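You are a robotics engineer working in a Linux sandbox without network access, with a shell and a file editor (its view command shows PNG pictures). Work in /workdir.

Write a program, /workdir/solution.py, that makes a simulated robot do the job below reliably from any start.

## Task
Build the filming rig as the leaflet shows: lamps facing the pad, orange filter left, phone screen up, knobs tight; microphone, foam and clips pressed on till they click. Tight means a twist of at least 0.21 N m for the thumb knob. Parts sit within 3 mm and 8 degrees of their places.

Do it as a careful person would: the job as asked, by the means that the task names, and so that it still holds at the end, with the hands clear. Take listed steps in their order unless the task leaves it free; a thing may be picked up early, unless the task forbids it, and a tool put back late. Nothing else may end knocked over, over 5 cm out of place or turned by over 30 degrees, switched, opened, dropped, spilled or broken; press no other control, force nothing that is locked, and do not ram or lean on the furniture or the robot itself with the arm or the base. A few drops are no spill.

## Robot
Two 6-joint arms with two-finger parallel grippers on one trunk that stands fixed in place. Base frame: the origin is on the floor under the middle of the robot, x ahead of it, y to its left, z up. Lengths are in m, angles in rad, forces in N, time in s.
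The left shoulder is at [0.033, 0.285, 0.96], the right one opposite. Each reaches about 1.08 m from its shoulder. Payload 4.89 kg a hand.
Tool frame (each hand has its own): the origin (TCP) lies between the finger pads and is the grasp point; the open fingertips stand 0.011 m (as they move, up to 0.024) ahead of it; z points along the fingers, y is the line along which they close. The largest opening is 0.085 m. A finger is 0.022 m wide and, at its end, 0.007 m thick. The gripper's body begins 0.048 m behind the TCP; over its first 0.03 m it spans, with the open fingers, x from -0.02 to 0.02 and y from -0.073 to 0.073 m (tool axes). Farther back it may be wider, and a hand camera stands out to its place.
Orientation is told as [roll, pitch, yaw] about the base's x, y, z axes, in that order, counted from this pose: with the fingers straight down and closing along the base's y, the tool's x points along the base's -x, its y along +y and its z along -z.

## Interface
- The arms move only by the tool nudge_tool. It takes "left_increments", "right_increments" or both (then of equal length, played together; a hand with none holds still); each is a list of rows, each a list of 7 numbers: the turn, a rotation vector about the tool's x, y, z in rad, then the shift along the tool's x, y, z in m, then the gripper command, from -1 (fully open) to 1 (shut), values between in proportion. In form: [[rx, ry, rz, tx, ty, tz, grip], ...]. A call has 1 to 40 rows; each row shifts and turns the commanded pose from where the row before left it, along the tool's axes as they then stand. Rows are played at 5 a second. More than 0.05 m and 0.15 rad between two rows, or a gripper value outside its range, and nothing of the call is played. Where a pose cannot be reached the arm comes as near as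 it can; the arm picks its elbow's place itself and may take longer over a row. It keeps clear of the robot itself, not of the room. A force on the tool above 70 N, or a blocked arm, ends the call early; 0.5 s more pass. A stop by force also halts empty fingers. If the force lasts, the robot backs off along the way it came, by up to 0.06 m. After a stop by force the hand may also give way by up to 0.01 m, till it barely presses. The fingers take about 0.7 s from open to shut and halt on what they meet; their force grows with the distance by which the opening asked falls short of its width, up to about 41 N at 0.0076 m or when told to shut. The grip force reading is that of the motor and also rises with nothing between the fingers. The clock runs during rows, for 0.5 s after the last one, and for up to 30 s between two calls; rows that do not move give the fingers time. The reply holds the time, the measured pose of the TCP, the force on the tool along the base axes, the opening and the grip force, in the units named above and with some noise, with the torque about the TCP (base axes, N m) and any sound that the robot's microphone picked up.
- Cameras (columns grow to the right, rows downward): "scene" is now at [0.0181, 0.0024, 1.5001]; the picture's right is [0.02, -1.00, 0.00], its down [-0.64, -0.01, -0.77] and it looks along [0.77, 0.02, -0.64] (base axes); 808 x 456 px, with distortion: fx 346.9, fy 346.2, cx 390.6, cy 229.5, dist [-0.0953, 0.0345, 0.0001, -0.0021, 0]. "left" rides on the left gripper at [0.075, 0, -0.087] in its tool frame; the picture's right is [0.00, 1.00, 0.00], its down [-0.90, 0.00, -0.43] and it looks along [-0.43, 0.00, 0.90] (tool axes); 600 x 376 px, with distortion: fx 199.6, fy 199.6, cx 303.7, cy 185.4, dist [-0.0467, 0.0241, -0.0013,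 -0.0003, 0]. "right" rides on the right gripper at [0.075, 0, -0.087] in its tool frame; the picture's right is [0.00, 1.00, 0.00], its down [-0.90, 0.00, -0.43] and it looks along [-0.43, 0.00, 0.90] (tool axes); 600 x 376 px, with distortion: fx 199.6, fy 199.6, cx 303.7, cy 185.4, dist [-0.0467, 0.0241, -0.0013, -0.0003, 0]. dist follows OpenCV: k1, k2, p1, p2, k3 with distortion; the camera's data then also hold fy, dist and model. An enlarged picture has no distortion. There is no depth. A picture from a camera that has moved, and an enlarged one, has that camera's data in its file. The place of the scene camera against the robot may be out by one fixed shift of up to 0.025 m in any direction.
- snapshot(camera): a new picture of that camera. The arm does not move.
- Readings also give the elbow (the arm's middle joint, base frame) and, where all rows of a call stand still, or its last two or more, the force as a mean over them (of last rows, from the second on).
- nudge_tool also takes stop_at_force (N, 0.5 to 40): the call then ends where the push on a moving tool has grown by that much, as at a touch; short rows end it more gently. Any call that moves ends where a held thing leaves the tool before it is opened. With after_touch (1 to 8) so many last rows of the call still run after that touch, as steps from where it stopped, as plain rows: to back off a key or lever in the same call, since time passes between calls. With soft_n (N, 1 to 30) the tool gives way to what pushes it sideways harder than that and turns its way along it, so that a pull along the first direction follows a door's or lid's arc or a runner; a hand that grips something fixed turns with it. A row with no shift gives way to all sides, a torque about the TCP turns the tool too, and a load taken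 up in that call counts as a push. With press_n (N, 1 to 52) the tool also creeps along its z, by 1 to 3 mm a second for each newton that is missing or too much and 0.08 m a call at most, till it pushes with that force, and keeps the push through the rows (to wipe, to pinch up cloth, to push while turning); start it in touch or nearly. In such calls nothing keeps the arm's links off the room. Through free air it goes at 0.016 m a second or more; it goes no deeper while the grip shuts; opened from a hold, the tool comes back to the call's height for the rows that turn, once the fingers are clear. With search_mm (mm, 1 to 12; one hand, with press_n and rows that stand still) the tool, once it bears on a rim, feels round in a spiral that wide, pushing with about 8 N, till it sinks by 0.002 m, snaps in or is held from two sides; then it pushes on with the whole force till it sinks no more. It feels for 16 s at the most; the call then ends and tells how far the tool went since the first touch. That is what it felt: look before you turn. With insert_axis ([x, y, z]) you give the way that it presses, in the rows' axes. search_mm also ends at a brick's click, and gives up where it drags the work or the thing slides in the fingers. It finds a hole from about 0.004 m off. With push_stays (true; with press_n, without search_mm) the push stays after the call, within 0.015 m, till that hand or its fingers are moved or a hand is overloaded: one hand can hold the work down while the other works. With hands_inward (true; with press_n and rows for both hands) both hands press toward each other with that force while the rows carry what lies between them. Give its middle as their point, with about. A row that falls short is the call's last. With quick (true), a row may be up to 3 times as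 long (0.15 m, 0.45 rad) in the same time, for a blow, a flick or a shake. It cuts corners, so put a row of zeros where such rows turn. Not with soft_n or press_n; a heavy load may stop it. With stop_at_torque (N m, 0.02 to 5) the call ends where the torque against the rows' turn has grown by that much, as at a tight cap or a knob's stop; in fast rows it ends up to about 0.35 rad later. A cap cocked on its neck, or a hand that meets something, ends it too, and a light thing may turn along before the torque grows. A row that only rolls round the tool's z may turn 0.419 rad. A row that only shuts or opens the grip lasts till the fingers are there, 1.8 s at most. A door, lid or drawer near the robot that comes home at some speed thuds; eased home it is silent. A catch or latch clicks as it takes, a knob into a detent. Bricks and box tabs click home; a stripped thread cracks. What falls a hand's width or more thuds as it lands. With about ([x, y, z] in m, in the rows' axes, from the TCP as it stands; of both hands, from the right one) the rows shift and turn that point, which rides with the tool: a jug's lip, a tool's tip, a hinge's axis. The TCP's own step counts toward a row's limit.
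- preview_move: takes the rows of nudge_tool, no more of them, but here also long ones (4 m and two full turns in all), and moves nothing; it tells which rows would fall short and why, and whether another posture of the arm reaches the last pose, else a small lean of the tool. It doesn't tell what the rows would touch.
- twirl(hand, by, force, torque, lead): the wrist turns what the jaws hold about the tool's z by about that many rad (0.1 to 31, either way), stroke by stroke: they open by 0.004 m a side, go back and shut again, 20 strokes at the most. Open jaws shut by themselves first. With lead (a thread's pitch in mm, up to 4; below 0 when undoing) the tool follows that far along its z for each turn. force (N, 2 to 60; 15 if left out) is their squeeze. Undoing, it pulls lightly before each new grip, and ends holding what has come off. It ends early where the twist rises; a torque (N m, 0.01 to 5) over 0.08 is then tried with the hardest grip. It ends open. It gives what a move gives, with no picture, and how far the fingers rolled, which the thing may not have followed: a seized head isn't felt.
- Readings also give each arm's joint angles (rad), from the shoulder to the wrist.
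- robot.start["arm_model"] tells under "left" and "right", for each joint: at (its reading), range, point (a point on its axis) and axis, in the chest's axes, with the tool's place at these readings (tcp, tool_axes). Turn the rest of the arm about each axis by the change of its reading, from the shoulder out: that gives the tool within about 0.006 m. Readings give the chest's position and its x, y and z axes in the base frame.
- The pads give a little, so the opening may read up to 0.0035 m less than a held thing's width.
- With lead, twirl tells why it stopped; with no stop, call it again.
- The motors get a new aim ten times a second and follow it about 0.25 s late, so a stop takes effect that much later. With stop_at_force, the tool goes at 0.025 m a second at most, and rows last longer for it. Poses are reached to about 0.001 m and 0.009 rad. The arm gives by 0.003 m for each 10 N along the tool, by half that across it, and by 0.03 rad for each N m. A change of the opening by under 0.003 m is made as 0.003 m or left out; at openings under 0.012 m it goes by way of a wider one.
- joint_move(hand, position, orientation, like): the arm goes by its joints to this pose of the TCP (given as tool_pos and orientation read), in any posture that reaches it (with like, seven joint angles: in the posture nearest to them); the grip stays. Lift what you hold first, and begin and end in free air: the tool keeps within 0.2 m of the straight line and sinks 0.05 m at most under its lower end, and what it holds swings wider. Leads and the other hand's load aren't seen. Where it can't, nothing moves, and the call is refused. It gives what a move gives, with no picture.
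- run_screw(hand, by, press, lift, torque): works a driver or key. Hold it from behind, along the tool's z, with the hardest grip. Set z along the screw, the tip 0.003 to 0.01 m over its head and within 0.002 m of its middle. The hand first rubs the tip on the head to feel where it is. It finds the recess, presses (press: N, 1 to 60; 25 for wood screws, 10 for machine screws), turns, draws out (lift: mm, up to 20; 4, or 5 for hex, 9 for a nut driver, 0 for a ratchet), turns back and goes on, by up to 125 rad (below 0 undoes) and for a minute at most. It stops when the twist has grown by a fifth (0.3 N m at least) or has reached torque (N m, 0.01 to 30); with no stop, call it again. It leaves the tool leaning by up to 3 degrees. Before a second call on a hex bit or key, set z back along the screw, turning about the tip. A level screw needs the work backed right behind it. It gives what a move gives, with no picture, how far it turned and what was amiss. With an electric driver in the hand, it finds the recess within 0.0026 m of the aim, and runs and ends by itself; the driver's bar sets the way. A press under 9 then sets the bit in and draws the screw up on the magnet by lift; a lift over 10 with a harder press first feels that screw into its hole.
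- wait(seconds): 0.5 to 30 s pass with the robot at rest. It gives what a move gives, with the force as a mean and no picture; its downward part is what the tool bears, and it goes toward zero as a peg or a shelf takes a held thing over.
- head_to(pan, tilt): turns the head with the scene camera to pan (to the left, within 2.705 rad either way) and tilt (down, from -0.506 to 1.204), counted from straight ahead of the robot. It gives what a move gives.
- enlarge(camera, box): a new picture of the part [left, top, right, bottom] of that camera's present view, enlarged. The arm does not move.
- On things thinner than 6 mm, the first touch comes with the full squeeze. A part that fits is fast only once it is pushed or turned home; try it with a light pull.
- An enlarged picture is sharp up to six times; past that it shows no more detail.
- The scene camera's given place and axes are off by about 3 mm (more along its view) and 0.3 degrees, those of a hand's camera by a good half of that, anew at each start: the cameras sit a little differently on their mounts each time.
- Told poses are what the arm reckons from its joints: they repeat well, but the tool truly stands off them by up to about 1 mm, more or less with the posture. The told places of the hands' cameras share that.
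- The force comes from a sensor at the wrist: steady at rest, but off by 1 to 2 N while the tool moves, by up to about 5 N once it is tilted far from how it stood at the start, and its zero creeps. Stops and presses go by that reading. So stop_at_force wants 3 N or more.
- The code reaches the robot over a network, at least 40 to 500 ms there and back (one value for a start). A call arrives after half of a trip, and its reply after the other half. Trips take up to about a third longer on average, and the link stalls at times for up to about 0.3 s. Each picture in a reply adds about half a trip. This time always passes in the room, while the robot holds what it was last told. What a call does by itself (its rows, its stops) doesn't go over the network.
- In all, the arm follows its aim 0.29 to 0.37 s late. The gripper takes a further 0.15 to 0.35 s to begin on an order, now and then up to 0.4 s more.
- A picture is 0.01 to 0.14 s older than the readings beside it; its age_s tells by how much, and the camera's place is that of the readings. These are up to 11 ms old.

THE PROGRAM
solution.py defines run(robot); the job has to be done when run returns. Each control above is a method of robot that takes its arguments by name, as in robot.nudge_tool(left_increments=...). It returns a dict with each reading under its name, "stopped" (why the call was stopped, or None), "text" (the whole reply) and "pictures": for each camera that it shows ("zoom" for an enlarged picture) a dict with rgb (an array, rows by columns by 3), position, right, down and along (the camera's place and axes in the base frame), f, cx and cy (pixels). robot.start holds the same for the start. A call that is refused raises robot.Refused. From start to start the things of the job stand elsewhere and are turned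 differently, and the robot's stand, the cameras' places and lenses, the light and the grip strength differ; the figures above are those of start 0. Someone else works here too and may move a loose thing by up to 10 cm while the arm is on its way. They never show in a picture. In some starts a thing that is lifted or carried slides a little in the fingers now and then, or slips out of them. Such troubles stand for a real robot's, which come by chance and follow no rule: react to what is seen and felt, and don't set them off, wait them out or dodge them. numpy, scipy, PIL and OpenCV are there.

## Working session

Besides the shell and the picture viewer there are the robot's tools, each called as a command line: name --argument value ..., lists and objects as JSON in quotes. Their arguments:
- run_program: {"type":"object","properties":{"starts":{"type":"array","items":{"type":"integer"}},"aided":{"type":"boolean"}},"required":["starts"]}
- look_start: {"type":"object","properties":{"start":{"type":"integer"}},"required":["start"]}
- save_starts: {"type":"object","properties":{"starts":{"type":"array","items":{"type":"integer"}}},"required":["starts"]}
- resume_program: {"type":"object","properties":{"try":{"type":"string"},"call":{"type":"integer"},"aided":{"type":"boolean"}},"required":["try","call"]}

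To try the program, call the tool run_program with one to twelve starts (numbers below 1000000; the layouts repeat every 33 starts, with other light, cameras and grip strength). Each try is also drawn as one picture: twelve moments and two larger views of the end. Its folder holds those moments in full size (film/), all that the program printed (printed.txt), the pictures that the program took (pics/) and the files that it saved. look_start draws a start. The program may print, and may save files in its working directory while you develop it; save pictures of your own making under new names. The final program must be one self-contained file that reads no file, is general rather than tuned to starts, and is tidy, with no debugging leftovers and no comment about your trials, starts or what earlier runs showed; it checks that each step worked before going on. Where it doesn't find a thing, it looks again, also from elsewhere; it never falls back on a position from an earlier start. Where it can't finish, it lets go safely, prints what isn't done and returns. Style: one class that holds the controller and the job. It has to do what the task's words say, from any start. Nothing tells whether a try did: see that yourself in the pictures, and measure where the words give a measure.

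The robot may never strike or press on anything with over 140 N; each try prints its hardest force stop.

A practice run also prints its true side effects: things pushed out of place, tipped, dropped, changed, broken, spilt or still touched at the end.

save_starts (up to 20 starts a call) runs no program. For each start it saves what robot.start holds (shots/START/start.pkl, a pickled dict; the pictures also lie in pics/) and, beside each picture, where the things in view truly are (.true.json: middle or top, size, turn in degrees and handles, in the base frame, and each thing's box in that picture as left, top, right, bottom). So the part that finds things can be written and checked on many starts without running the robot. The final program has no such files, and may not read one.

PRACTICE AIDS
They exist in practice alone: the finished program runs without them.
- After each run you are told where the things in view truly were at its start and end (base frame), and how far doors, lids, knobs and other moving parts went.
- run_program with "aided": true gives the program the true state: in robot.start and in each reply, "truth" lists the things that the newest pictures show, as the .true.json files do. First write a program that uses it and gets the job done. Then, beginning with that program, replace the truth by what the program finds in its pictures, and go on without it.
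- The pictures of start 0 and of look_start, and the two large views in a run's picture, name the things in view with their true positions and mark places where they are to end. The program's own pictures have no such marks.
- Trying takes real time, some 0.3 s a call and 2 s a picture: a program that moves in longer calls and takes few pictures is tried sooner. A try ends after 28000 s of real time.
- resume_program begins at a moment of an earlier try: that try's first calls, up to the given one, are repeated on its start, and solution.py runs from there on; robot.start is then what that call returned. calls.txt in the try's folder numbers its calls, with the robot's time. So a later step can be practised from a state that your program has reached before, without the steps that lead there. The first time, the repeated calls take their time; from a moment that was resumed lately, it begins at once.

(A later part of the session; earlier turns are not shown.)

View /workdir/tmp/a.png

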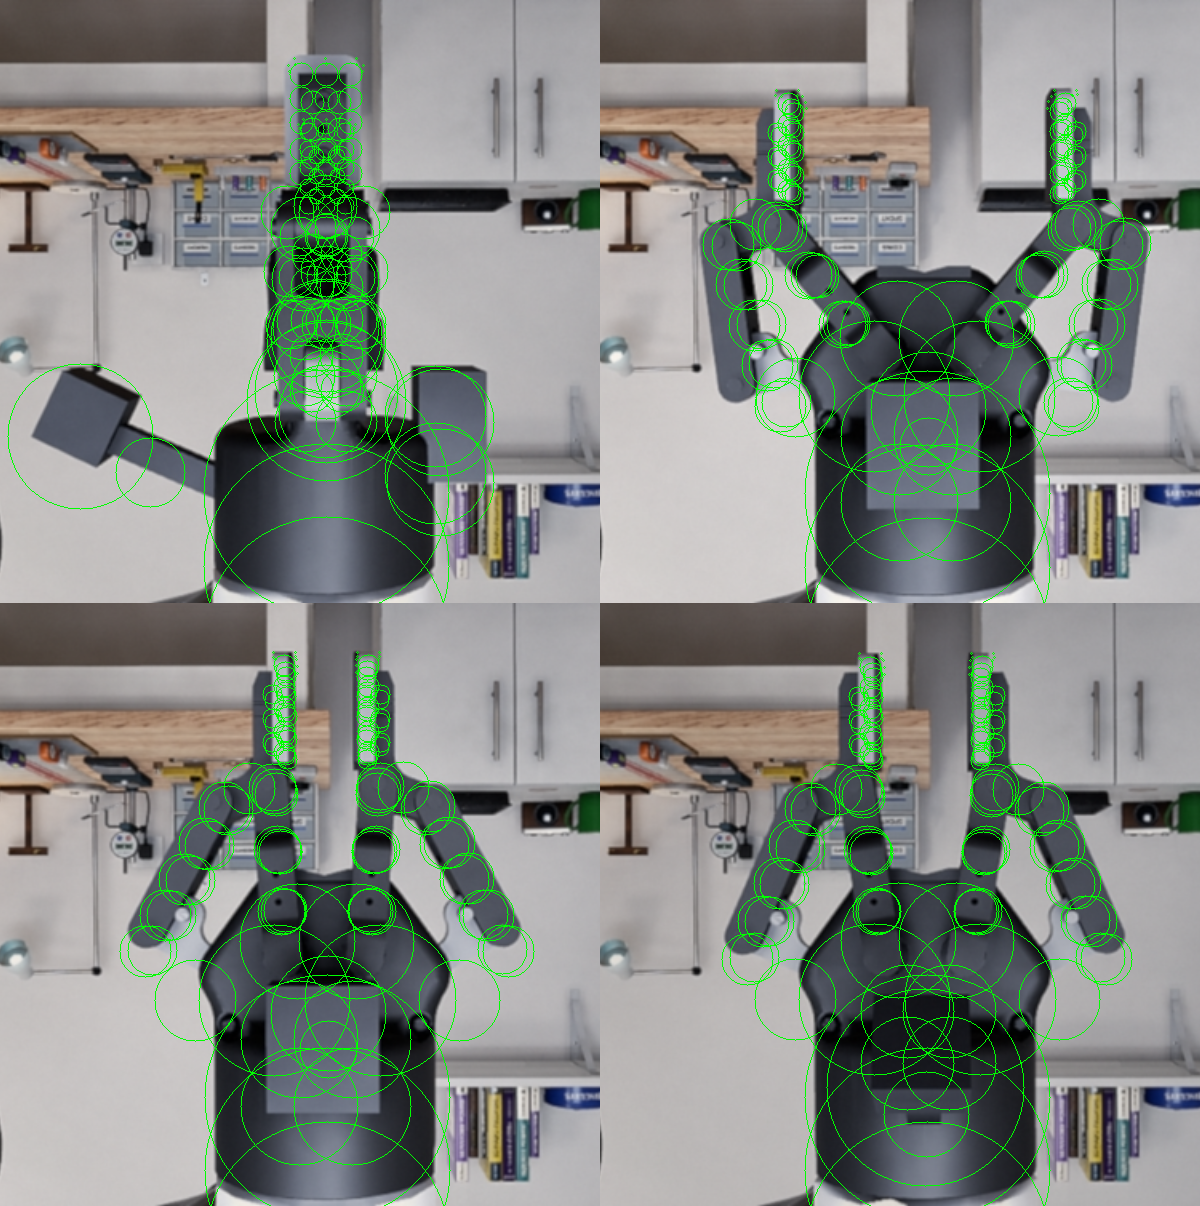

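```bash
cd /workdir && ls -la . src tmp && wc -l src/*.py
```

```text
.:
total 72
drwxr-xr-x  9 agent agent 4096 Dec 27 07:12 .
drwxr-xr-x 22 root  root  4096 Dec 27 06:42 ..
drwxr-xr-x  2 agent agent 4096 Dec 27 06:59 __pycache__
-rw-r--r--  1 agent agent 3852 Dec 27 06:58 base0.py
-rw-r--r--  1 agent agent  269 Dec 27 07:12 load.py
-rw-r--r--  1 agent agent 6607 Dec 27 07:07 measure.py
-rw-r--r--  1 agent agent  851 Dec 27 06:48 mont.py
drwxr-xr-x  2 agent agent 4096 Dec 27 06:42 pics
drwxr-xr-x 16 agent agent 4096 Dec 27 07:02 runs
drwxr-xr-x 35 agent agent 4096 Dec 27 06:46 shots
-rw-r--r--  1 agent agent 1951 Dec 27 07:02 solution.py
drwxr-xr-x  2 agent agent 4096 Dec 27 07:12 src
drwxr-xr-x  3 agent agent 4096 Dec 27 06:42 start0
drwxr-xr-x  2 agent agent 4096 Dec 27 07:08 tmp
-rw-r--r--  1 agent agent 3026 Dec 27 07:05 tri.py
-rw-r--r--  1 agent agent  227 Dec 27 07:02 util.py

src:
total 36
drwxr-xr-x 2 agent agent 4096 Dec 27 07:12 .
drwxr-xr-x 9 agent agent 4096 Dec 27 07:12 ..
-rw-r--r-- 1 agent agent 8077 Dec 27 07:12 a_geom.py
-rw-r--r-- 1 agent agent 4062 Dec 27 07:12 b_shapes.py
-rw-r--r-- 1 agent agent 6585 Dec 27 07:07 c_vision.py
-rw-r--r-- 1 agent agent 4364 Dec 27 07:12 d_arm.py

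tmp:
total 1520292
drwxr-xr-x 2 agent agent       4096 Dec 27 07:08 .
drwxr-xr-x 9 agent agent       4096 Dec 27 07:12 ..
-rw-r--r-- 1 agent agent    1815009 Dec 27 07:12 a.png
-rw-r--r-- 1 agent agent    1657766 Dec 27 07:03 b.png
-rw-r--r-- 1 agent agent 1093380354 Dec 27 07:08 bundle.pkl
-rw-r--r-- 1 agent agent    3487402 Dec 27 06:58 c0_clipU.png
-rw-r--r-- 1 agent agent    2505670 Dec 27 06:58 c2_base.png
-rw-r--r-- 1 agent agent    2318068 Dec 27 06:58 c2_bat.png
-rw-r--r-- 1 agent agent    3034994 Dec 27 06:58 c2_bridge.png
-rw-r--r-- 1 agent agent    2605606 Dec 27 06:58 c2_bridgeA.png
-rw-r--r-- 1 agent agent    2863937 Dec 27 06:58 c2_bridgeB.png
-rw-r--r-- 1 agent agent    3259484 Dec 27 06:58 c2_filter.png
-rw-r--r-- 1 agent agent    2714043 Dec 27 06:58 c2_foam.png
-rw-r--r-- 1 agent agent    3301109 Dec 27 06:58 c2_knob.png
-rw-r--r-- 1 agent agent    3185340 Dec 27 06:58 c2_lamp.png
-rw-r--r-- 1 agent agent    3460941 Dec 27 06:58 c2_mic.png
-rw-r--r-- 1 agent agent    3156416 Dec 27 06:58 c2_pad.png
-rw-r--r-- 1 agent agent    3430293 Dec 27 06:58 c2_phone.png
-rw-r--r-- 1 agent agent    2446525 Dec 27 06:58 c2_ring.png
-rw-r--r-- 1 agent agent    2252779 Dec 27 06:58 c2_shoeL.png
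-rw-r--r-- 1 agent agent    2695390 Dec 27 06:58 c2_shoeR.png
-rw-r--r-- 1 agent agent    2830085 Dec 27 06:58 c2_sockR.png
-rw-r--r-- 1 agent agent    1756741 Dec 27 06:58 c2_stud.png
-rw-r--r-- 1 agent agent    2071580 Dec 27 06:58 c2_uprt.png
-rw-r--r-- 1 agent agent    3178185 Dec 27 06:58 c7_bridge.png
-rw-r--r-- 1 agent agent    3201398 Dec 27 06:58 c7_clip.png
-rw-r--r-- 1 agent agent    2492257 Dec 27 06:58 c7_lampA.png
-rw-r--r-- 1 agent agent    2557681 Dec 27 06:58 c7_lampB.png
-rw-r--r-- 1 agent agent  128349033 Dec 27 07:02 close.pkl
-rw-r--r-- 1 agent agent    6112321 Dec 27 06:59 close0.pkl
-rw-r--r-- 1 agent agent  102548603 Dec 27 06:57 close2.pkl
-rw-r--r-- 1 agent agent  102548603 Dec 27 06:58 close2r.pkl
-rw-r--r-- 1 agent agent   18336614 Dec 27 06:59 close7.pkl
-rw-r--r-- 1 agent agent   24448844 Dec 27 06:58 close7r.pkl
-rw-r--r-- 1 agent agent    4754099 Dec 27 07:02 grip.pkl
-rw-r--r-- 1 agent agent        602 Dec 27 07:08 init.pkl
-rw-r--r-- 1 agent agent    1837566 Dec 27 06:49 leaf.png
-rw-r--r-- 1 agent agent    2968846 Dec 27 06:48 rooms.png
-rw-r--r-- 1 agent agent    3131219 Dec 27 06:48 rooms2.png
  189 src/a_geom.py
   62 src/b_shapes.py
  122 src/c_vision.py
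   89 src/d_arm.py
  462 total
```

```bash
cd /workdir && cat src/a_geom.py src/b_shapes.py
```

```text
"""Builds the overhead filming rig of the leaflet with two arms.

Parts are found by matching solid models to the pictures of the hand cameras. Grips and paths are
planned against those models, tumbled parts are stood up by regripping, every part is measured
in the hand before it is fitted, and every step is checked by feel and by sight.
Shapes are given in mm, everything else is in m and rad. Poses are 4 x 4 matrices.
"""
from types import SimpleNamespace as Record

import cv2
import numpy as np
from scipy.spatial import ConvexHull
from scipy.spatial.transform import Rotation

MM = 0.001
X, Y, Z = np.eye(3)
DOWN = np.diag([-1.0, 1.0, -1.0])


# ---------------------------------------------------------------- poses

def rot(vector):
    return Rotation.from_rotvec(vector).as_matrix()


def rotvec(matrix):
    return Rotation.from_matrix(matrix).as_rotvec()


def pose(position=(0, 0, 0), turn=None):
    T = np.eye(4)
    T[:3, 3] = position
    if turn is not None:
        T[:3, :3] = turn
    return T


def inv(T):
    out = np.zeros(np.shape(T))
    out[..., :3, :3] = np.swapaxes(T[..., :3, :3], -1, -2)
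    out[..., :3, 3] = -np.einsum("...ji,...j->...i", T[..., :3, :3], T[..., :3, 3])
    out[..., 3, 3] = 1
    return out


def place(T, points):
    """Points carried by one pose or by a stack of poses."""
    points = np.asarray(points, float)
    if points.ndim == 1:
        return T[..., :3, :3] @ points + T[..., :3, 3]
    return points @ np.swapaxes(T[..., :3, :3], -1, -2) + T[..., None, :3, 3]


def shifted(T, offset):
    out = np.array(T)
    out[..., :3, 3] += offset
    return out


def unit(v):
    return v / np.maximum(np.linalg.norm(v, axis=-1, keepdims=True), 1e-12)


def angle(a, b):
    return np.arccos(np.clip(np.sum(unit(a) * unit(b), -1), -1, 1))


def turn_onto(a, b):
    """The smallest rotation that takes direction a to direction b."""
    axis = np.cross(a, b)
    if np.linalg.norm(axis) < 1e-9:
        axis = np.cross(a, X if abs(a[0]) < 0.9 else Y)
    return rot(unit(axis) * angle(a, b))


# ---------------------------------------------------------------- solid models

def box(xs, ys, zs, tone, radius=0.0, pillow=False):
    """A block whose upright edges may be rounded; a pillow is rounded on all edges."""
    if pillow:
        layers = [(radius * (1 - np.cos(a)), radius * (1 - np.sin(a))) for a in np.radians([0, 30, 60, 90])]
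        return np.vstack([box((xs[0] + i, xs[1] - i), (ys[0] + i, ys[1] - i), (zs[0] + j, zs[1] - j), tone,
                              radius - 0.9 * i)[0] for i, j in layers]), tone
    if radius:
        outline = [(cx + radius * np.cos(a), cy + radius * np.sin(a))
                   for k, (cx, cy) in enumerate([(xs[1] - radius, ys[1] - radius), (xs[0] + radius, ys[1] - radius),
                                                 (xs[0] + radius, ys[0] + radius), (xs[1] - radius, ys[0] + radius)])
                   for a in (k + np.array([0, 1 / 3, 2 / 3, 1])) * np.pi / 2]
    else:
        outline = [(x, y) for x in xs for y in ys]
    return np.array([(x, y, z) for x, y in outline for z in zs]) * MM, tone


def lathe(profile, tone, at=(0, 0)):
    """A convex body of revolution from (radius, z) pairs."""
    turns = np.arange(24) * np.pi / 12
    return np.array([(at[0] + r * np.cos(a), at[1] + r * np.sin(a), z) for r, z in profile for a in turns]) * MM, tone


def panel(xs, ys, zs, normal, tone):
    """A rectangular opening or marking on a face; one of the three ranges is a single number."""
    spans = [np.broadcast_to(s, 2) for s in (xs, ys, zs)]
    a, b = [k for k in range(3) if not normal[k]]
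    corners = np.tile([float(s[0]) for s in spans], (4, 1))
    corners[[1, 2], a], corners[[2, 3], b] = spans[a][1], spans[b][1]
    return corners * MM, normal, tone


def disc(radius, z, normal, tone, at=(0, 0)):
    """A round opening or marking on a level face."""
    return lathe([(radius, z)], tone, at)[0], normal, tone


def both(width):
    return -width, width


def span(a, b):
    return min(a, b), max(a, b)


def depths(shape, points):
    """How far each point lies outside of each solid of the shape (below zero: inside)."""
    return np.maximum.reduceat(points @ shape.planes[:, :3].T + shape.planes[:, 3], shape.first, axis=-1)


def hidden(shape, points, eye, shrink=0.25 * MM):
    """Which points have the shape between them and the eye."""
    a = points @ shape.planes[:, :3].T + shape.planes[:, 3] + shrink
    b = (eye - points) @ shape.planes[:, :3].T
    t = -a / np.where(np.abs(b) < 1e-12, 1e-12, b)
    enter = np.maximum.reduceat(np.where(b < -1e-12, t, 0), shape.first, axis=1)
    leave = np.minimum.reduceat(np.where(b < -1e-12, 1, t), shape.first, axis=1)
    return (np.maximum(enter, 0) < np.minimum(leave, 1)).any(1)


def along_edge(a, b, pitch):
    count = max(1, round(np.linalg.norm(b - a) / pitch))
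    return a + (b - a) * (np.arange(count)[:, None] + 0.5) / count


def make_shape(solids, marks=(), pitch=2.0, **traits):
    """Planes, edge samples and coloured surface samples of a union of convex solids."""
    pitch *= MM
    hulls = [ConvexHull(points) for points, _ in solids]
    planes = [np.unique(hull.equations.round(7) + 0.0, axis=0) for hull in hulls]
    shape = Record(planes=np.vstack(planes), first=np.cumsum([0] + [len(p) for p in planes[:-1]]),
                   solids=[points for points, _ in solids], **traits)
    shape.corners = np.vstack(shape.solids)
    shape.low, shape.high = shape.corners.min(0), shape.corners.max(0)
    shape.middle = (shape.low + shape.high) / 2
    shape.radius = np.linalg.norm(shape.corners - shape.middle, axis=1).max()
    tones = np.array([tone for _, tone in solids])
    random = np.random.default_rng(0)
    edges, skin = [], []
    for k, hull in enumerate(hulls):
        normals = hull.equations[:, :3]
        for i, corners in enumerate(hull.points[hull.simplices]):
            area = np.linalg.norm(np.cross(corners[1] - corners[0], corners[2] - corners[0])) / 2
            count = int(area / (1.5 * pitch) ** 2 + random.random())
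            skin += [(p, normals[i], tones[k]) for p in random.dirichlet([1, 1, 1], count) @ corners]
            for j, other in enumerate(hull.neighbors[i]):
                n1, n2 = normals[i], normals[other]
                if other < i or n1 @ n2 > 0.9999:
                    continue
                a, b = np.delete(corners, j, 0)
                if np.linalg.norm(b - a) < 0.45 * pitch * random.random():
                    continue
                points = along_edge(a, b, pitch)
                on1, on2 = unit(n1 * (n1 @ n2) - n2), unit(n2 * (n1 @ n2) - n1)
                over1, over2, beyond = (depths(shape, points + 0.1 * MM * v) < 0 for v in (n1 + on1, n2 + on2, n1 + n2))
                for p, c1, c2, c3 in zip(points, over1, over2, beyond):
                    flush = c1.any() != c2.any() and not c3.any()
                    if c1.any() and c2.any() or flush and tones[(c1 | c2).argmax()] <= tones[k]:
                        continue
                    face1, face2 = (n2 if c1.any() else n1), (n1 if c2.any() else n2)
                    edges.append((p, unit(b - a), face1, face2, n1 @ n2 < 0.75, 0.5 if c3.any() else 1.0))
    skin = [s for s in skin if depths(shape, s[0] + 0.1 * MM * s[1]).min() > 0]
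    for outline, normal, tone in marks:
        middle = outline.mean(0)
        for a, b in zip(outline, np.roll(outline, -1, 0)):
            edges += [(p, unit(b - a), normal, normal, True, 1.0) for p in along_edge(a, b, pitch)]
        outward = np.cross(np.roll(outline, -1, 0) - outline, normal)
        outward *= np.sign(np.sum(outward * (outline - middle), 1))[:, None]
        skin = [(p, n, tone if n @ normal > 0.9 and abs((p - middle) @ normal) < MM
                 and (np.sum((p - outline) * outward, 1) < 0).all() else old) for p, n, old in skin]
    shape.edge, shape.tangent, shape.face1, shape.face2, shape.sharp, shape.weight = map(np.array, zip(*edges))
    shape.skin, shape.skin_normal, shape.skin_tone = map(np.array, zip(*skin))
    return shape


# Places on the base, whose x runs to the rig's right and y to its back.
PAD_AT, RING_AT, SHOE_AT, SOCKET_AT = (0, -10), (55, 64.3), (85, -50), (110, 30)


def part_shapes():
    """The parts, each with z up as it stands in the rig and its origin under its middle."""
    sides = (-1, 1)
    base = [box(both(134.8), both(84.9), (0, 8), "slate", 2), lathe([(11, 8), (11, 25)], "slate", RING_AT)]
    base_marks = [disc(6.5, 24, Z, "hole", RING_AT)]
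    for s in sides:
        shoe, socket = SHOE_AT[0] * s, SOCKET_AT[0] * s
        base += [box(span(29.8 * s, 33.8 * s), (-69.5, 49.5), (8, 13), "slate"),
                 box(both(29.8), span(PAD_AT[1] + 55.8 * s, PAD_AT[1] + 59.5 * s), (8, 13), "slate"),
                 box((socket - 15.85, socket + 15.85), (14.15, 45.85), (8, 39.7), "slate", 3),
                 box((shoe - 13.55, shoe + 13.55), (-39.8, -36.7), (8, 15.1), "steel")]
        base_marks.append(panel((socket - 10.3, socket + 10.3), (19.7, 40.3), 39, Z, "hole"))
        for t in sides:
            base += [box(span(shoe + 10.5 * t, shoe + 13.55 * t), (-62.2, -39.8), (8, 12.5), "steel"),
                     box(span(shoe + 6.75 * t, shoe + 13.55 * t), (-59.2, -39.8), (12.5, 15.1), "steel")]

    lamp = [box((-16, 10), both(19.85), (9.2, 49), "dark", 2), box(both(6), both(6), (3.1, 9.2), "dark"),
            box(both(10), both(10), (0, 3.1), "steel", 2), box((10, 16.2), both(19.85), (9.2, 12), "dark")]
    lamp += [box((10, 16.2), span(18.1 * s, 19.85 * s), (12, 49), "dark") for s in sides]
    lamp += [box((14.2, 16.2), span(15.3 * s, 18.1 * s), (12, 46), "dark") for s in sides]
    lamp_marks = [panel((-12.1, 0.05), both(14), 49, Z, "hole"), panel(10, both(15.2), (14.7, 46.3), X, "white")]

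    bridge = [box(span(56 * s, 65 * s), both(31.4), (0, 7.5), "red") for s in sides]
    for s in sides:
        bridge += [box(span(65 * s, 124.4 * s), both(13), (0, 7.5), "red", 3),
                   box(both(56), span(21 * s, 31.4 * s), (0, 7.5), "red"),
                   box(span(63.2 * s, 65.9 * s), both(31.4), (7.5, 12.3), "red")]
        for t in sides:
            bridge += [box(span(18.1 * s, 63.2 * s), span(28.7 * t, 31.4 * t), (7.5, 12.3), "red"),
                       box(span(31 * s, 49 * s), span(31.4 * t, 35.9 * t), (0, 3.3), "red")]
    bridge_marks = [disc(4.6, z, n, "hole", (SOCKET_AT[0] * s, 0)) for s in sides for z, n in ((7.5, Z), (0, -Z))]

    def gel(tone):
        return make_shape([box(both(1.55), both(17.45), (0, 42.6), tone), box(both(1.55), both(17.45), (42.6, 52), "black")])

    return {
        "base": make_shape(base, base_marks, 3),
        "pad": make_shape([box(both(29), both(55), (0, 13), "white", 2.5, True)], pitch=3),
        "microphone": make_shape([lathe([(5, 0), (6, 1), (6, 15)], "steel"), lathe([(8.9, 15), (8.9, 70)], "black"),
                                  lathe([(7.1, 70), (7.1, 85.8), (5.4, 87.8)], "steel")]),
        "foam": make_shape([lathe([(15, 0), (15, 24), (12, 30), (6, 34)], "red")], [disc(9, 0, -Z, "red")]),
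        "lamp": make_shape(lamp, lamp_marks),
        "battery": make_shape([box(both(5.4), both(13.35), (0, 31.2), "white"),
                               box(both(5.4), both(13.35), (31.2, 37.8), "green")]),
        "orange filter": gel("orange"),
        "blue filter": gel("blue"),
        "upright": make_shape([box(both(9.85), both(9.85), (0, 149.7), "steel"),
                               lathe([(4, 149.7), (4, 170.6), (3, 171.6)], "steel")], pitch=3),
        "bridge": make_shape(bridge, bridge_marks, 3),
        "knob": make_shape([lathe([(8, 0), (8, 6.5)], "dark"), lathe([(15.9, 6.5), (15.9, 18.5)], "dark")],
                           [disc(4.2, 18.5, Z, "hole")]),
        "phone": make_shape([box(both(62.5), both(28), (0, 9), "steel", 2.5, True)],
                            [panel(both(60.2), both(25.7), 9, Z, "black")], 3),
        "clip": make_shape([box(both(8), both(35.5), (14.2, 18), "yellow")]
                           + [box(both(8), span(32.3 * s, 35.5 * s), (0, 14.2), "yellow") for s in sides]),
    }
```

```bash
cd /workdir && cat src/c_vision.py src/d_arm.py base0.py util.py load.py solution.py
```

```text
# ---------------------------------------------------------------- pictures

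def project(view, points):
    """Pixels and depths of points in an undistorted view."""
    local = (points - view.pose[:3, 3]) @ view.pose[:3, :3]
    depth = np.maximum(local[..., 2], 1e-3)
    return local[..., :2] / depth[..., None] * view.f + view.centre, depth


def in_frame(view, pixels, border=2):
    height, width = view.rgb.shape[:2]
    return ((pixels > border) & (pixels < [width - 1 - border, height - 1 - border])).all(-1)


def unblocked(view, points, others):
    """Which points none of the other things, given as (shape, pose), hide."""
    eye, free = view.pose[:3, 3], np.ones(len(points), bool)
    if not len(points):
        return free
    middle = points.mean(0)
    spread, sight = np.linalg.norm(points - middle, axis=1).max(), eye - middle
    for shape, T in list(others) + view.blockers:
        offset = place(T, shape.middle) - middle
        if np.linalg.norm(offset - sight * np.clip(offset @ sight / (sight @ sight), 0, 1)) < shape.radius + spread:
            back = inv(T)
            free &= ~hidden(shape, place(back, points), place(back, eye), -0.2 * MM)
    return free


def visible_edges(shape, T, view, others=(), most=None):
    """Indices of the edge samples that the view shows."""
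    eye = place(inv(T), view.pose[:3, 3])
    sight = unit(eye - shape.edge)
    front1, front2 = np.sum(sight * shape.face1, 1), np.sum(sight * shape.face2, 1)
    shown = np.where(shape.sharp, np.maximum(front1, front2) > 0.02, front1 * front2 < 0)
    index = np.flatnonzero(shown & (np.abs(np.sum(sight * shape.tangent, 1)) < 0.97))
    index = index[in_frame(view, project(view, place(T, shape.edge[index]))[0], 4)]
    if most and len(index) > most:
        index = index[np.linspace(0, len(index) - 1, most).astype(int)]
    index = index[~hidden(shape, shape.edge[index], eye)]
    return index[unblocked(view, place(T, shape.edge[index]), others)]


def find_edges(view, points, tangents, reach):
    """Looks across each model edge, that far, for the picture's edge.

    Gives the planes through the eye that hold the edges found (as normals) and their contrast.
    """
    pixels, depth = project(view, points)
    along = unit(project(view, points + 0.1 * MM * tangents)[0] - pixels)
    across = along[:, ::-1] * [-1, 1]
    limit = max(2.5, reach * view.f / np.median(depth))
    step = max(0.7, limit / 14)
    steps = np.arange(-int(limit / step) - 2, int(limit / step) + 3) * step
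    image = view.sharp if step < 1.3 else view.soft
    profile = 0
    for slide in np.linspace(-2, 2, 3 if step < 1.3 else 5) * max(1.0, 0.5 * MM * view.f / np.median(depth)):
        grid = ((pixels + slide * along)[:, None] + steps[:, None] * across[:, None]).astype(np.float32)
        profile = profile + cv2.remap(image, grid, None, cv2.INTER_LINEAR, borderMode=cv2.BORDER_REPLICATE)
    contrast = np.linalg.norm(profile[:, 2:] - profile[:, :-2], axis=2) / (3 if step < 1.3 else 5)
    before, here, after = contrast[:, :-2], contrast[:, 1:-1], contrast[:, 2:]
    merit = np.sqrt(np.minimum(here, 0.6)) * np.exp(-0.7 * (steps[2:-2] / limit) ** 2) * ((here >= before) & (here > after))
    rows, best = np.arange(len(points)), merit.argmax(1)
    before, here, after = before[rows, best], here[rows, best], after[rows, best]
    offset = steps[2:-2][best] + step * 0.5 * (after - before) / np.maximum(2 * here - before - after, 1e-6) * (merit.max(1) > 0)
    found = pixels + offset[:, None] * across
    rays = np.c_[(found - view.centre) / view.f, np.ones(len(points))]
    normals = unit(np.cross(rays, np.c_[along, np.zeros(len(points))])) @ view.pose[:3, :3].T
    return normals, np.where(merit.max(1) > 0, here, 0)


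def match_edges(shape, T, view, reach, others=()):
    index = visible_edges(shape, T, view, others, 500)
    if len(index) < 3:
        return index[:0], np.zeros((0, 3)), np.zeros(0)
    normals, contrast = find_edges(view, place(T, shape.edge[index]), shape.tangent[index] @ T[:3, :3].T, reach)
    return index, normals, np.clip((contrast - 0.03) / 0.12, 0, 1) * shape.weight[index]


def refine(shape, T, views, sigma, others=(), reaches=(3, 2, 1.2, 0.7), axes=np.eye(3), prior=None):
    """Fits the pose to the edges in the views; sigma is its freedom (three shifts, three turns, in axes).

    Gives the pose and the share of the model's edges that the pictures confirm.
    """
    prior = T if prior is None else prior
    stiffness = np.kron(np.eye(2), axes.T) / np.asarray(sigma, float)[:, None]
    support = 0.0
    for reach in np.array(reaches) * MM:
        matches = [match_edges(shape, T, view, reach, others) for view in views]
        index, normals, weights = (np.concatenate(m) for m in zip(*matches))
        if len(index) < 8:
            return T, 0.0
        eyes = np.concatenate([np.tile(v.pose[:3, 3], (len(m[0]), 1)) for v, m in zip(views, matches)])
        grain = np.linalg.norm(eyes - place(T, shape.middle), axis=1) / np.concatenate(
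            [np.full(len(m[0]), v.f) for v, m in zip(views, matches)])
        noise = np.hypot(0.15 * MM, 0.5 * grain)
        for _ in range(4):
            points, middle = place(T, shape.edge[index]), place(T, shape.middle)
            miss = np.sum((points - eyes) * normals, 1)
            trust = weights / (1 + (miss / np.maximum(0.3 * reach, noise)) ** 2) ** 2 / (4 * noise) ** 2
            J = np.c_[normals, np.cross(points - middle, normals)]
            drift = np.r_[middle - place(prior, shape.middle), rotvec(T[:3, :3] @ prior[:3, :3].T)]
            move = -np.linalg.solve(J.T @ (J * trust[:, None]) + stiffness.T @ stiffness,
                                    J.T @ (trust * miss) + stiffness.T @ stiffness @ drift)
            T = pose(middle + move[:3], rot(move[3:])) @ shifted(T, -middle)
        support = np.sum(weights * (np.abs(miss) < 3 * noise)) / shape.weight[index].sum()
    return T, support


def make_view(picture, camera, blockers=()):
    """An undistorted picture with its camera's pose, prepared for matching."""
    level = np.log(picture["rgb"].astype(np.float32) + 20)
    return Record(rgb=picture["rgb"], pose=camera, f=picture["f"], centre=np.array([picture["cx"], picture["cy"]]) - 0.5,
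                  sharp=cv2.GaussianBlur(level, (0, 0), 0.7), soft=cv2.GaussianBlur(level, (0, 0), 1.5),
                  blockers=list(blockers))


def told_pose(picture):
    axes = np.array([picture["right"], picture["down"], picture["along"]], float).T
    return pose(picture["position"], Rotation.from_matrix(axes).as_matrix())


# ---------------------------------------------------------------- arms and hands

SIDE = {"left": -1.0, "right": 1.0}
SHOULDER = np.array([0.06, -0.42, 0.96])
UPPER_ARM, FOREARM, OFFSET, WRIST, HAND = 0.425, 0.392, 0.134, 0.1, 0.242
FULL_OPEN = 0.085


def joints_of(hand, T):
    """Elbow-up joint angles for tool poses, and the wrist's distance from the shoulder."""
    mirror = np.array([1, SIDE[hand], 1])
    x, z = T[..., :3, 0] * mirror, T[..., :3, 2] * mirror
    wrist = T[..., :3, 3] * mirror - SHOULDER - HAND * z
    q1 = np.arctan2(wrist[..., 1], wrist[..., 0]) - np.arcsin(np.minimum(OFFSET / np.hypot(wrist[..., 0], wrist[..., 1]), 1))
    out = np.stack([np.cos(q1), np.sin(q1), 0 * q1], -1)
    inward = np.cross(Z, out)
    link = unit(np.cross(z, inward))
    end = wrist - WRIST * link
    ahead, up = np.sum(end * out, -1), end[..., 2]
    stretch = np.hypot(ahead, up)
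    q3 = np.arccos(np.clip((stretch ** 2 - UPPER_ARM ** 2 - FOREARM ** 2) / (2 * UPPER_ARM * FOREARM), -1, 1))
    q2 = np.arctan2(ahead, up) - np.arctan2(FOREARM * np.sin(q3), UPPER_ARM + FOREARM * np.cos(q3))
    q4 = q2 + q3 + np.pi / 2 - np.arctan2(np.sum(link * out, -1), link[..., 2])
    q6 = np.arctan2(np.sum(np.cross(x, link) * z, -1), -np.sum(link * x, -1))
    return np.stack([q1, q2, q3, q4, angle(z, -inward), q6], -1), stretch


def arm_at(hand, q):
    """Tool poses for joint angles, and the centres of balls that cover the arm's links."""
    q1, q2, q3, q4, q5, q6 = (q[..., k, None] for k in range(6))
    out = np.concatenate([np.cos(q1), np.sin(q1), 0 * q1], -1)
    inward = np.cross(Z, out)

    def slope(a):
        return np.sin(a) * out + np.cos(a) * Z

    elbow = SHOULDER + UPPER_ARM * slope(q2)
    end = elbow + FOREARM * slope(q2 + q3)
    link = slope(q2 + q3 - q4 + np.pi / 2)
    knuckle = end + OFFSET * inward
    wrist = knuckle + WRIST * link
    z = np.sin(q5) * slope(q2 + q3 - q4 + np.pi) - np.cos(q5) * inward
    x = -np.cos(q6) * link - np.sin(q6) * np.cross(z, link)
    mirror = np.array([1, SIDE[hand], 1])
    T = np.zeros(q.shape[:-1] + (4, 4))
    T[..., :3, :] = np.stack([x * mirror, np.cross(z * mirror, x * mirror), z * mirror, (wrist + HAND * z) * mirror], -1)
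    T[..., 3, 3] = 1
    balls = [end + (elbow - end) * k for k in (0, 0.15, 0.3, 0.5)] + [end - 0.02 * inward, end + 0.065 * inward]
    balls += [knuckle - 0.02 * link, knuckle + 0.04 * link, wrist - 0.02 * z, wrist + 0.04 * z]
    return T, np.stack(balls, -2) * mirror


LINK_RADIUS = 0.056


def reach_room(hand, T):
    """How far tool poses are from the limits of the arm, in m or its like (below zero: beyond)."""
    q, stretch = joints_of(hand, T)
    return np.min([0.812 - stretch, stretch - 0.3, 0.15 * (3.0 - np.abs(q[..., 5])),
                   0.15 * (1.2 - np.abs(q[..., 4] - np.pi / 2))], 0)


def tip_reach(opening):
    """How far the fingertips stand ahead of the tool's origin."""
    return np.sqrt(0.0575 ** 2 - (opening / 2 - 0.0055) ** 2) - 0.033


def hand_balls(opening):
    """Balls (x, y, z, radius) that cover the hand; the first FINGER_BALLS are its fingertips."""
    half, tip = opening / 2 / MM, tip_reach(opening) / MM
    finger = [(x, half + y, tip - z, 0) for x, z in ((-9, 0), (0, 0), (9, 0), (-11, 2), (11, 2)) for y in (0, 7.3)]
    finger += [(x, half + 3.7, tip - z, 3.7) for x in (-7.3, 0, 7.3) for z in (4, 11, 18, 26, 33)]
    finger += [(x, half + 8, tip - z, 3.5) for x in (-4, 4) for z in (13, 21, 29)]
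    driver = np.array([68.5 - 0.0017 * opening ** 2 / MM ** 2, -69 - 0.3 * opening / MM])
    links = [(x, *(np.array([half + 7.5, tip - 45]) * (1 - k) + np.array([13, -89]) * k), 8)
             for x in (-11, 0, 11) for k in (0, 0.3, 0.6)]
    links += [(x, *(np.array([half + 24, tip - 51]) * (1 - k) + (driver - [7, 0]) * k), 9)
              for x in (-6, 6) for k in (0, 0.25, 0.5, 0.75, 1)]
    links += [(0, half + 16, tip - 44, 9), (0, 45, -92, 14)]
    fingers = [(x, s * y, z, r) for group in (finger, links) for s in (-1, 1) for x, y, z, r in group]
    body = [(0, y, z, r) for y, z, r in ((-10, -72, 20), (10, -72, 20), (-18, -92, 26), (18, -92, 26))]
    body += [(0, 0, z, 42) for z in (-125, -150, -175)] + [(-38, y, z, 18) for y in (-8, 8) for z in (-100, -120)]
    body += [(84, 0, -106, 25), (60, 0, -118, 12)]
    return np.array(fingers + body) * MM


FINGER_BALLS = 62
import numpy as np, cv2, json, sys
from scipy.spatial.transform import Rotation
DOWN=np.diag([-1.,1,-1])
SIDE={'left':-1.0,'right':1.0}
def pose(p=(0,0,0),R=None):
    T=np.eye(4); T[:3,3]=p
    if R is not None: T[:3,:3]=R
    return T
def rot(v): return Rotation.from_rotvec(v).as_matrix()
def rv(R): return Rotation.from_matrix(R).as_rotvec()
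def rz(a): return rot([0,0,a])
def ry(a): return rot([0,a,0])
def rx(a): return rot([a,0,0])
def inv(T): return pose(-T[:3,:3].T@T[:3,3],T[:3,:3].T)
def tool(p,rpy): return pose(p,Rotation.from_euler('xyz',rpy).as_matrix()@DOWN)
UP,FORE,OFF,WR,TL=0.425,0.392,0.134,0.1,0.242
def ik(hand,T):
    s=SIDE[hand]; m=np.array([1,s,1.])
    T=np.asarray(T)
    z=T[...,:3,2]*m; x=T[...,:3,0]*m
    W=T[...,:3,3]*m-np.array([0.06,-0.42,0.96])-TL*z
    rho=np.hypot(W[...,0],W[...,1])
    q1=np.arctan2(W[...,1],W[...,0])-np.arcsin(np.clip(OFF/rho,-1,1))
    u=np.stack([np.cos(q1),np.sin(q1),0*q1],-1); n=np.stack([-np.sin(q1),np.cos(q1),0*q1],-1)
    d=np.cross(z,n); d/=np.linalg.norm(d,axis=-1,keepdims=True)
    q5=np.arccos(np.clip(-(z*n).sum(-1),-1,1))
    phi=np.arctan2((d*u).sum(-1),d[...,2])
    A=W-WR*d
    a,b=(A*u).sum(-1),A[...,2]; L=np.hypot(a,b)
    q3=np.arccos(np.clip((L*L-UP**2-FORE**2)/(2*UP*FORE),-1,1))
    q2=np.arctan2(a,b)-np.arctan2(FORE*np.sin(q3),UP+FORE*np.cos(q3))
    q4=q2+q3-phi+np.pi/2
    q6=np.arctan2((np.cross(-d,x)*z).sum(-1),(-d*x).sum(-1))
    return np.stack([q1,q2,q3,q4,q5,q6],-1),L
class Ctl:
    def __init__(s,robot):
        s.r=robot; s.last=robot.start
        s.cmd={h:s.meas(h) for h in SIDE}; s.grip={h:-1.0 for h in SIDE}
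        s.cam={h:robot.start['pictures'][h] for h in SIDE}
        s.f=open('log.txt','w')
    def log(s,*a):
        print(*a,file=s.f,flush=True)
    def meas(s,h): return tool(s.last[h+'_tool_pos'],s.last[h+'_orientation'])
    def show(s,h,tag=''):
        r=s.last
        s.log(tag,r['time_s'],r[h+'_tool_pos'],r[h+'_orientation'],'F',r[h+'_ft_force'],'M',r[h+'_ft_torque'],'w',r[h+'_opening'],r[h+'_grasp_force'],r['stopped'],[l for l in r['text'].split('\n') if not l.startswith(('left','right','chest','head','time'))])
    def move(s,h,*Ts,step=0.04,**kw):
        rows=[];A=s.cmd[h]
        for B in Ts:
            d=B[:3,3]-A[:3,3]; qa,qb=ik(h,A)[0],ik(h,B)[0]
            w=rv(A[:3,:3].T@B[:3,:3])
            spin=SIDE[h]*(qb[5]-qa[5]) if abs(qb[5]-qa[5])>1.0 else 0.0
            w=rv(A[:3,:3].T@B[:3,:3]@rz(-spin))
            n=int(max(1,np.ceil(np.linalg.norm(d)/step),np.ceil((np.linalg.norm(w)+abs(spin))/0.14)))
            P=A
            for i in range(1,n+1):
                Q=pose(A[:3,3]+d*i/n,A[:3,:3]@rot(w*i/n)@rz(spin*i/n))
                D=inv(P)@Q; rows.append([*map(float,rv(D[:3,:3])),*map(float,D[:3,3]),s.grip[h]]); P=Q
            A=B
        for i in range(0,len(rows),40):
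            s.last=s.r.nudge_tool(**{h+'_increments':rows[i:i+40]},**kw)
            if s.last['stopped']:
                s.cmd[h]=s.meas(h); s.show(h,'STOP'); return False
        s.cmd[h]=A
        if np.linalg.norm(s.meas(h)[:3,3]-A[:3,3])>0.006 and not kw:
            s.show(h,'SHORT'); s.cmd[h]=s.meas(h); return False
        return True
    def open(s,h,w):
        s.grip[h]=float(np.clip(1-2*w/0.085,-1,1))
        s.last=s.r.nudge_tool(**{h+'_increments':[[0,0,0,0,0,0,s.grip[h]]]})
    def zoom(s,h,p,radius):
        c=s.cam[h]; C=s.meas(h)@pose([0.075,0,-0.087],np.array([[0,1,0],[-0.9032,0,-0.4293],[-0.4293,0,0.9032]]).T)
        q=(inv(C)@np.r_[p,1])[:3]; x,y=q[:2]/q[2]; r2=x*x+y*y; k=1+c['dist'][0]*r2+c['dist'][1]*r2*r2
        u,v=c['cx']+c['f']*x*k,c['cy']+c['f']*y*k
        hh=min(188,max(31.4,c['f']*radius/q[2])); hw=hh*600/376
        u=np.clip(u,hw,600-hw); v=np.clip(v,hh,376-hh)
        return s.r.enlarge(camera=h,box=[float(u-hw),float(v-hh),float(u+hw),float(v+hh)])['pictures']['zoom']
import json,cv2,glob,numpy as np
def loadpic(f):
    d=json.load(open(f[:-4]+'.json')); d={k:(np.array(v) if isinstance(v,list) else v) for k,v in d.items()}
    d['rgb']=np.ascontiguousarray(cv2.imread(f)[...,::-1]); return d
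import glob as _g
SRC=''.join(open(f).read() for f in sorted(_g.glob('/workdir/src/*.py')))
import linecache; linecache.cache['rig']=(len(SRC),None,SRC.splitlines(True),'rig')
exec(compile(SRC,'rig','exec'))
np.set_printoptions(precision=2,suppress=True,linewidth=170)
import sys,os; sys.path.insert(0,'/workdir')
from base0 import *
import pickle
def B(x,y,z=0.0): return np.array([0.763,0.069,0.74])+rz(np.radians(-89))@np.array([x,y,z])
def run(robot):
    c=Ctl(robot); out=[]
    # gripper portraits
    c.move('right',tool([0.6,-0.08,1.0],[0,0,0]))
    R=rx(-np.pi/2+0.45)@rz(-np.pi/2)@DOWN
    c.last=robot.joint_move(hand='left',position=[0.6,0.13,1.09],orientation=[float(v) for v in Rotation.from_matrix(R@DOWN).as_euler('xyz')]); c.cmd['left']=c.meas('left'); c.show('left')
    for yaw,w in [(0,0.085),(np.pi/2,0.085),(np.pi/2,0.05),(np.pi/2,0.02),(np.pi/2,0.0),(-np.pi/2,0.03),(0,0.03)]:
        c.move('right',tool([0.6,-0.08,1.0],[0,0,yaw])); c.open('right',w); c.last=robot.wait(seconds=0.5)
        p=c.zoom('left',[0.6,-0.08,1.06],0.1); p['T']=c.meas('right'); p['w']=c.last['right_opening']; out.append(p)
    pickle.dump(out,open('/workdir/tmp/grip.pkl','wb'))
    c.last=robot.joint_move(hand='left',position=[0.5,0.45,1.1],orientation=[0,0,0]); c.cmd['left']=c.meas('left')
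    h='right'
    c.open(h,0.06)
    c.move(h,tool(B(0.112,0.045,0.2),[0,0,0.017]),tool(B(0.112,0.045,0.036),[0,0,0.017]));c.show(h,'down')
    c.open(h,0);c.last=robot.wait(seconds=0.5);c.show(h,'grip')
    for dz in [0.002,0.005,0.01,0.02]:
        c.move(h,tool(B(0.112,0.045,0.036+dz),[0,0,0.017]));c.last=robot.wait(seconds=0.5);c.show(h,'lift')
    robot.enlarge(camera='scene',box=[320,190,455,280])
    c.move(h,tool(B(0.112,0.045,0.036),[0,0,0.017]));c.show(h,'down')
    for i in range(1,8):
        c.move(h,tool(B(0.112,0.045-0.01*i,0.036),[0,0,0.017]));c.show(h,'drag')
    for i in range(1,8):
        c.move(h,tool(B(0.112*np.cos(.1*i)+0.045*np.sin(.1*i),-0.07+0.045*np.cos(.1*i)-0.112*np.sin(.1*i),0.036),[0,0,0.017-0.1*i]));c.show(h,'turn')
    c.open(h,0.06)
    T=c.cmd[h].copy();T[2,3]+=0.15;c.move(h,T)
    c.move(h,tool([0.5,-0.45,1.1],[0,0,0]))
    robot.enlarge(camera='scene',box=[320,190,455,280])
```

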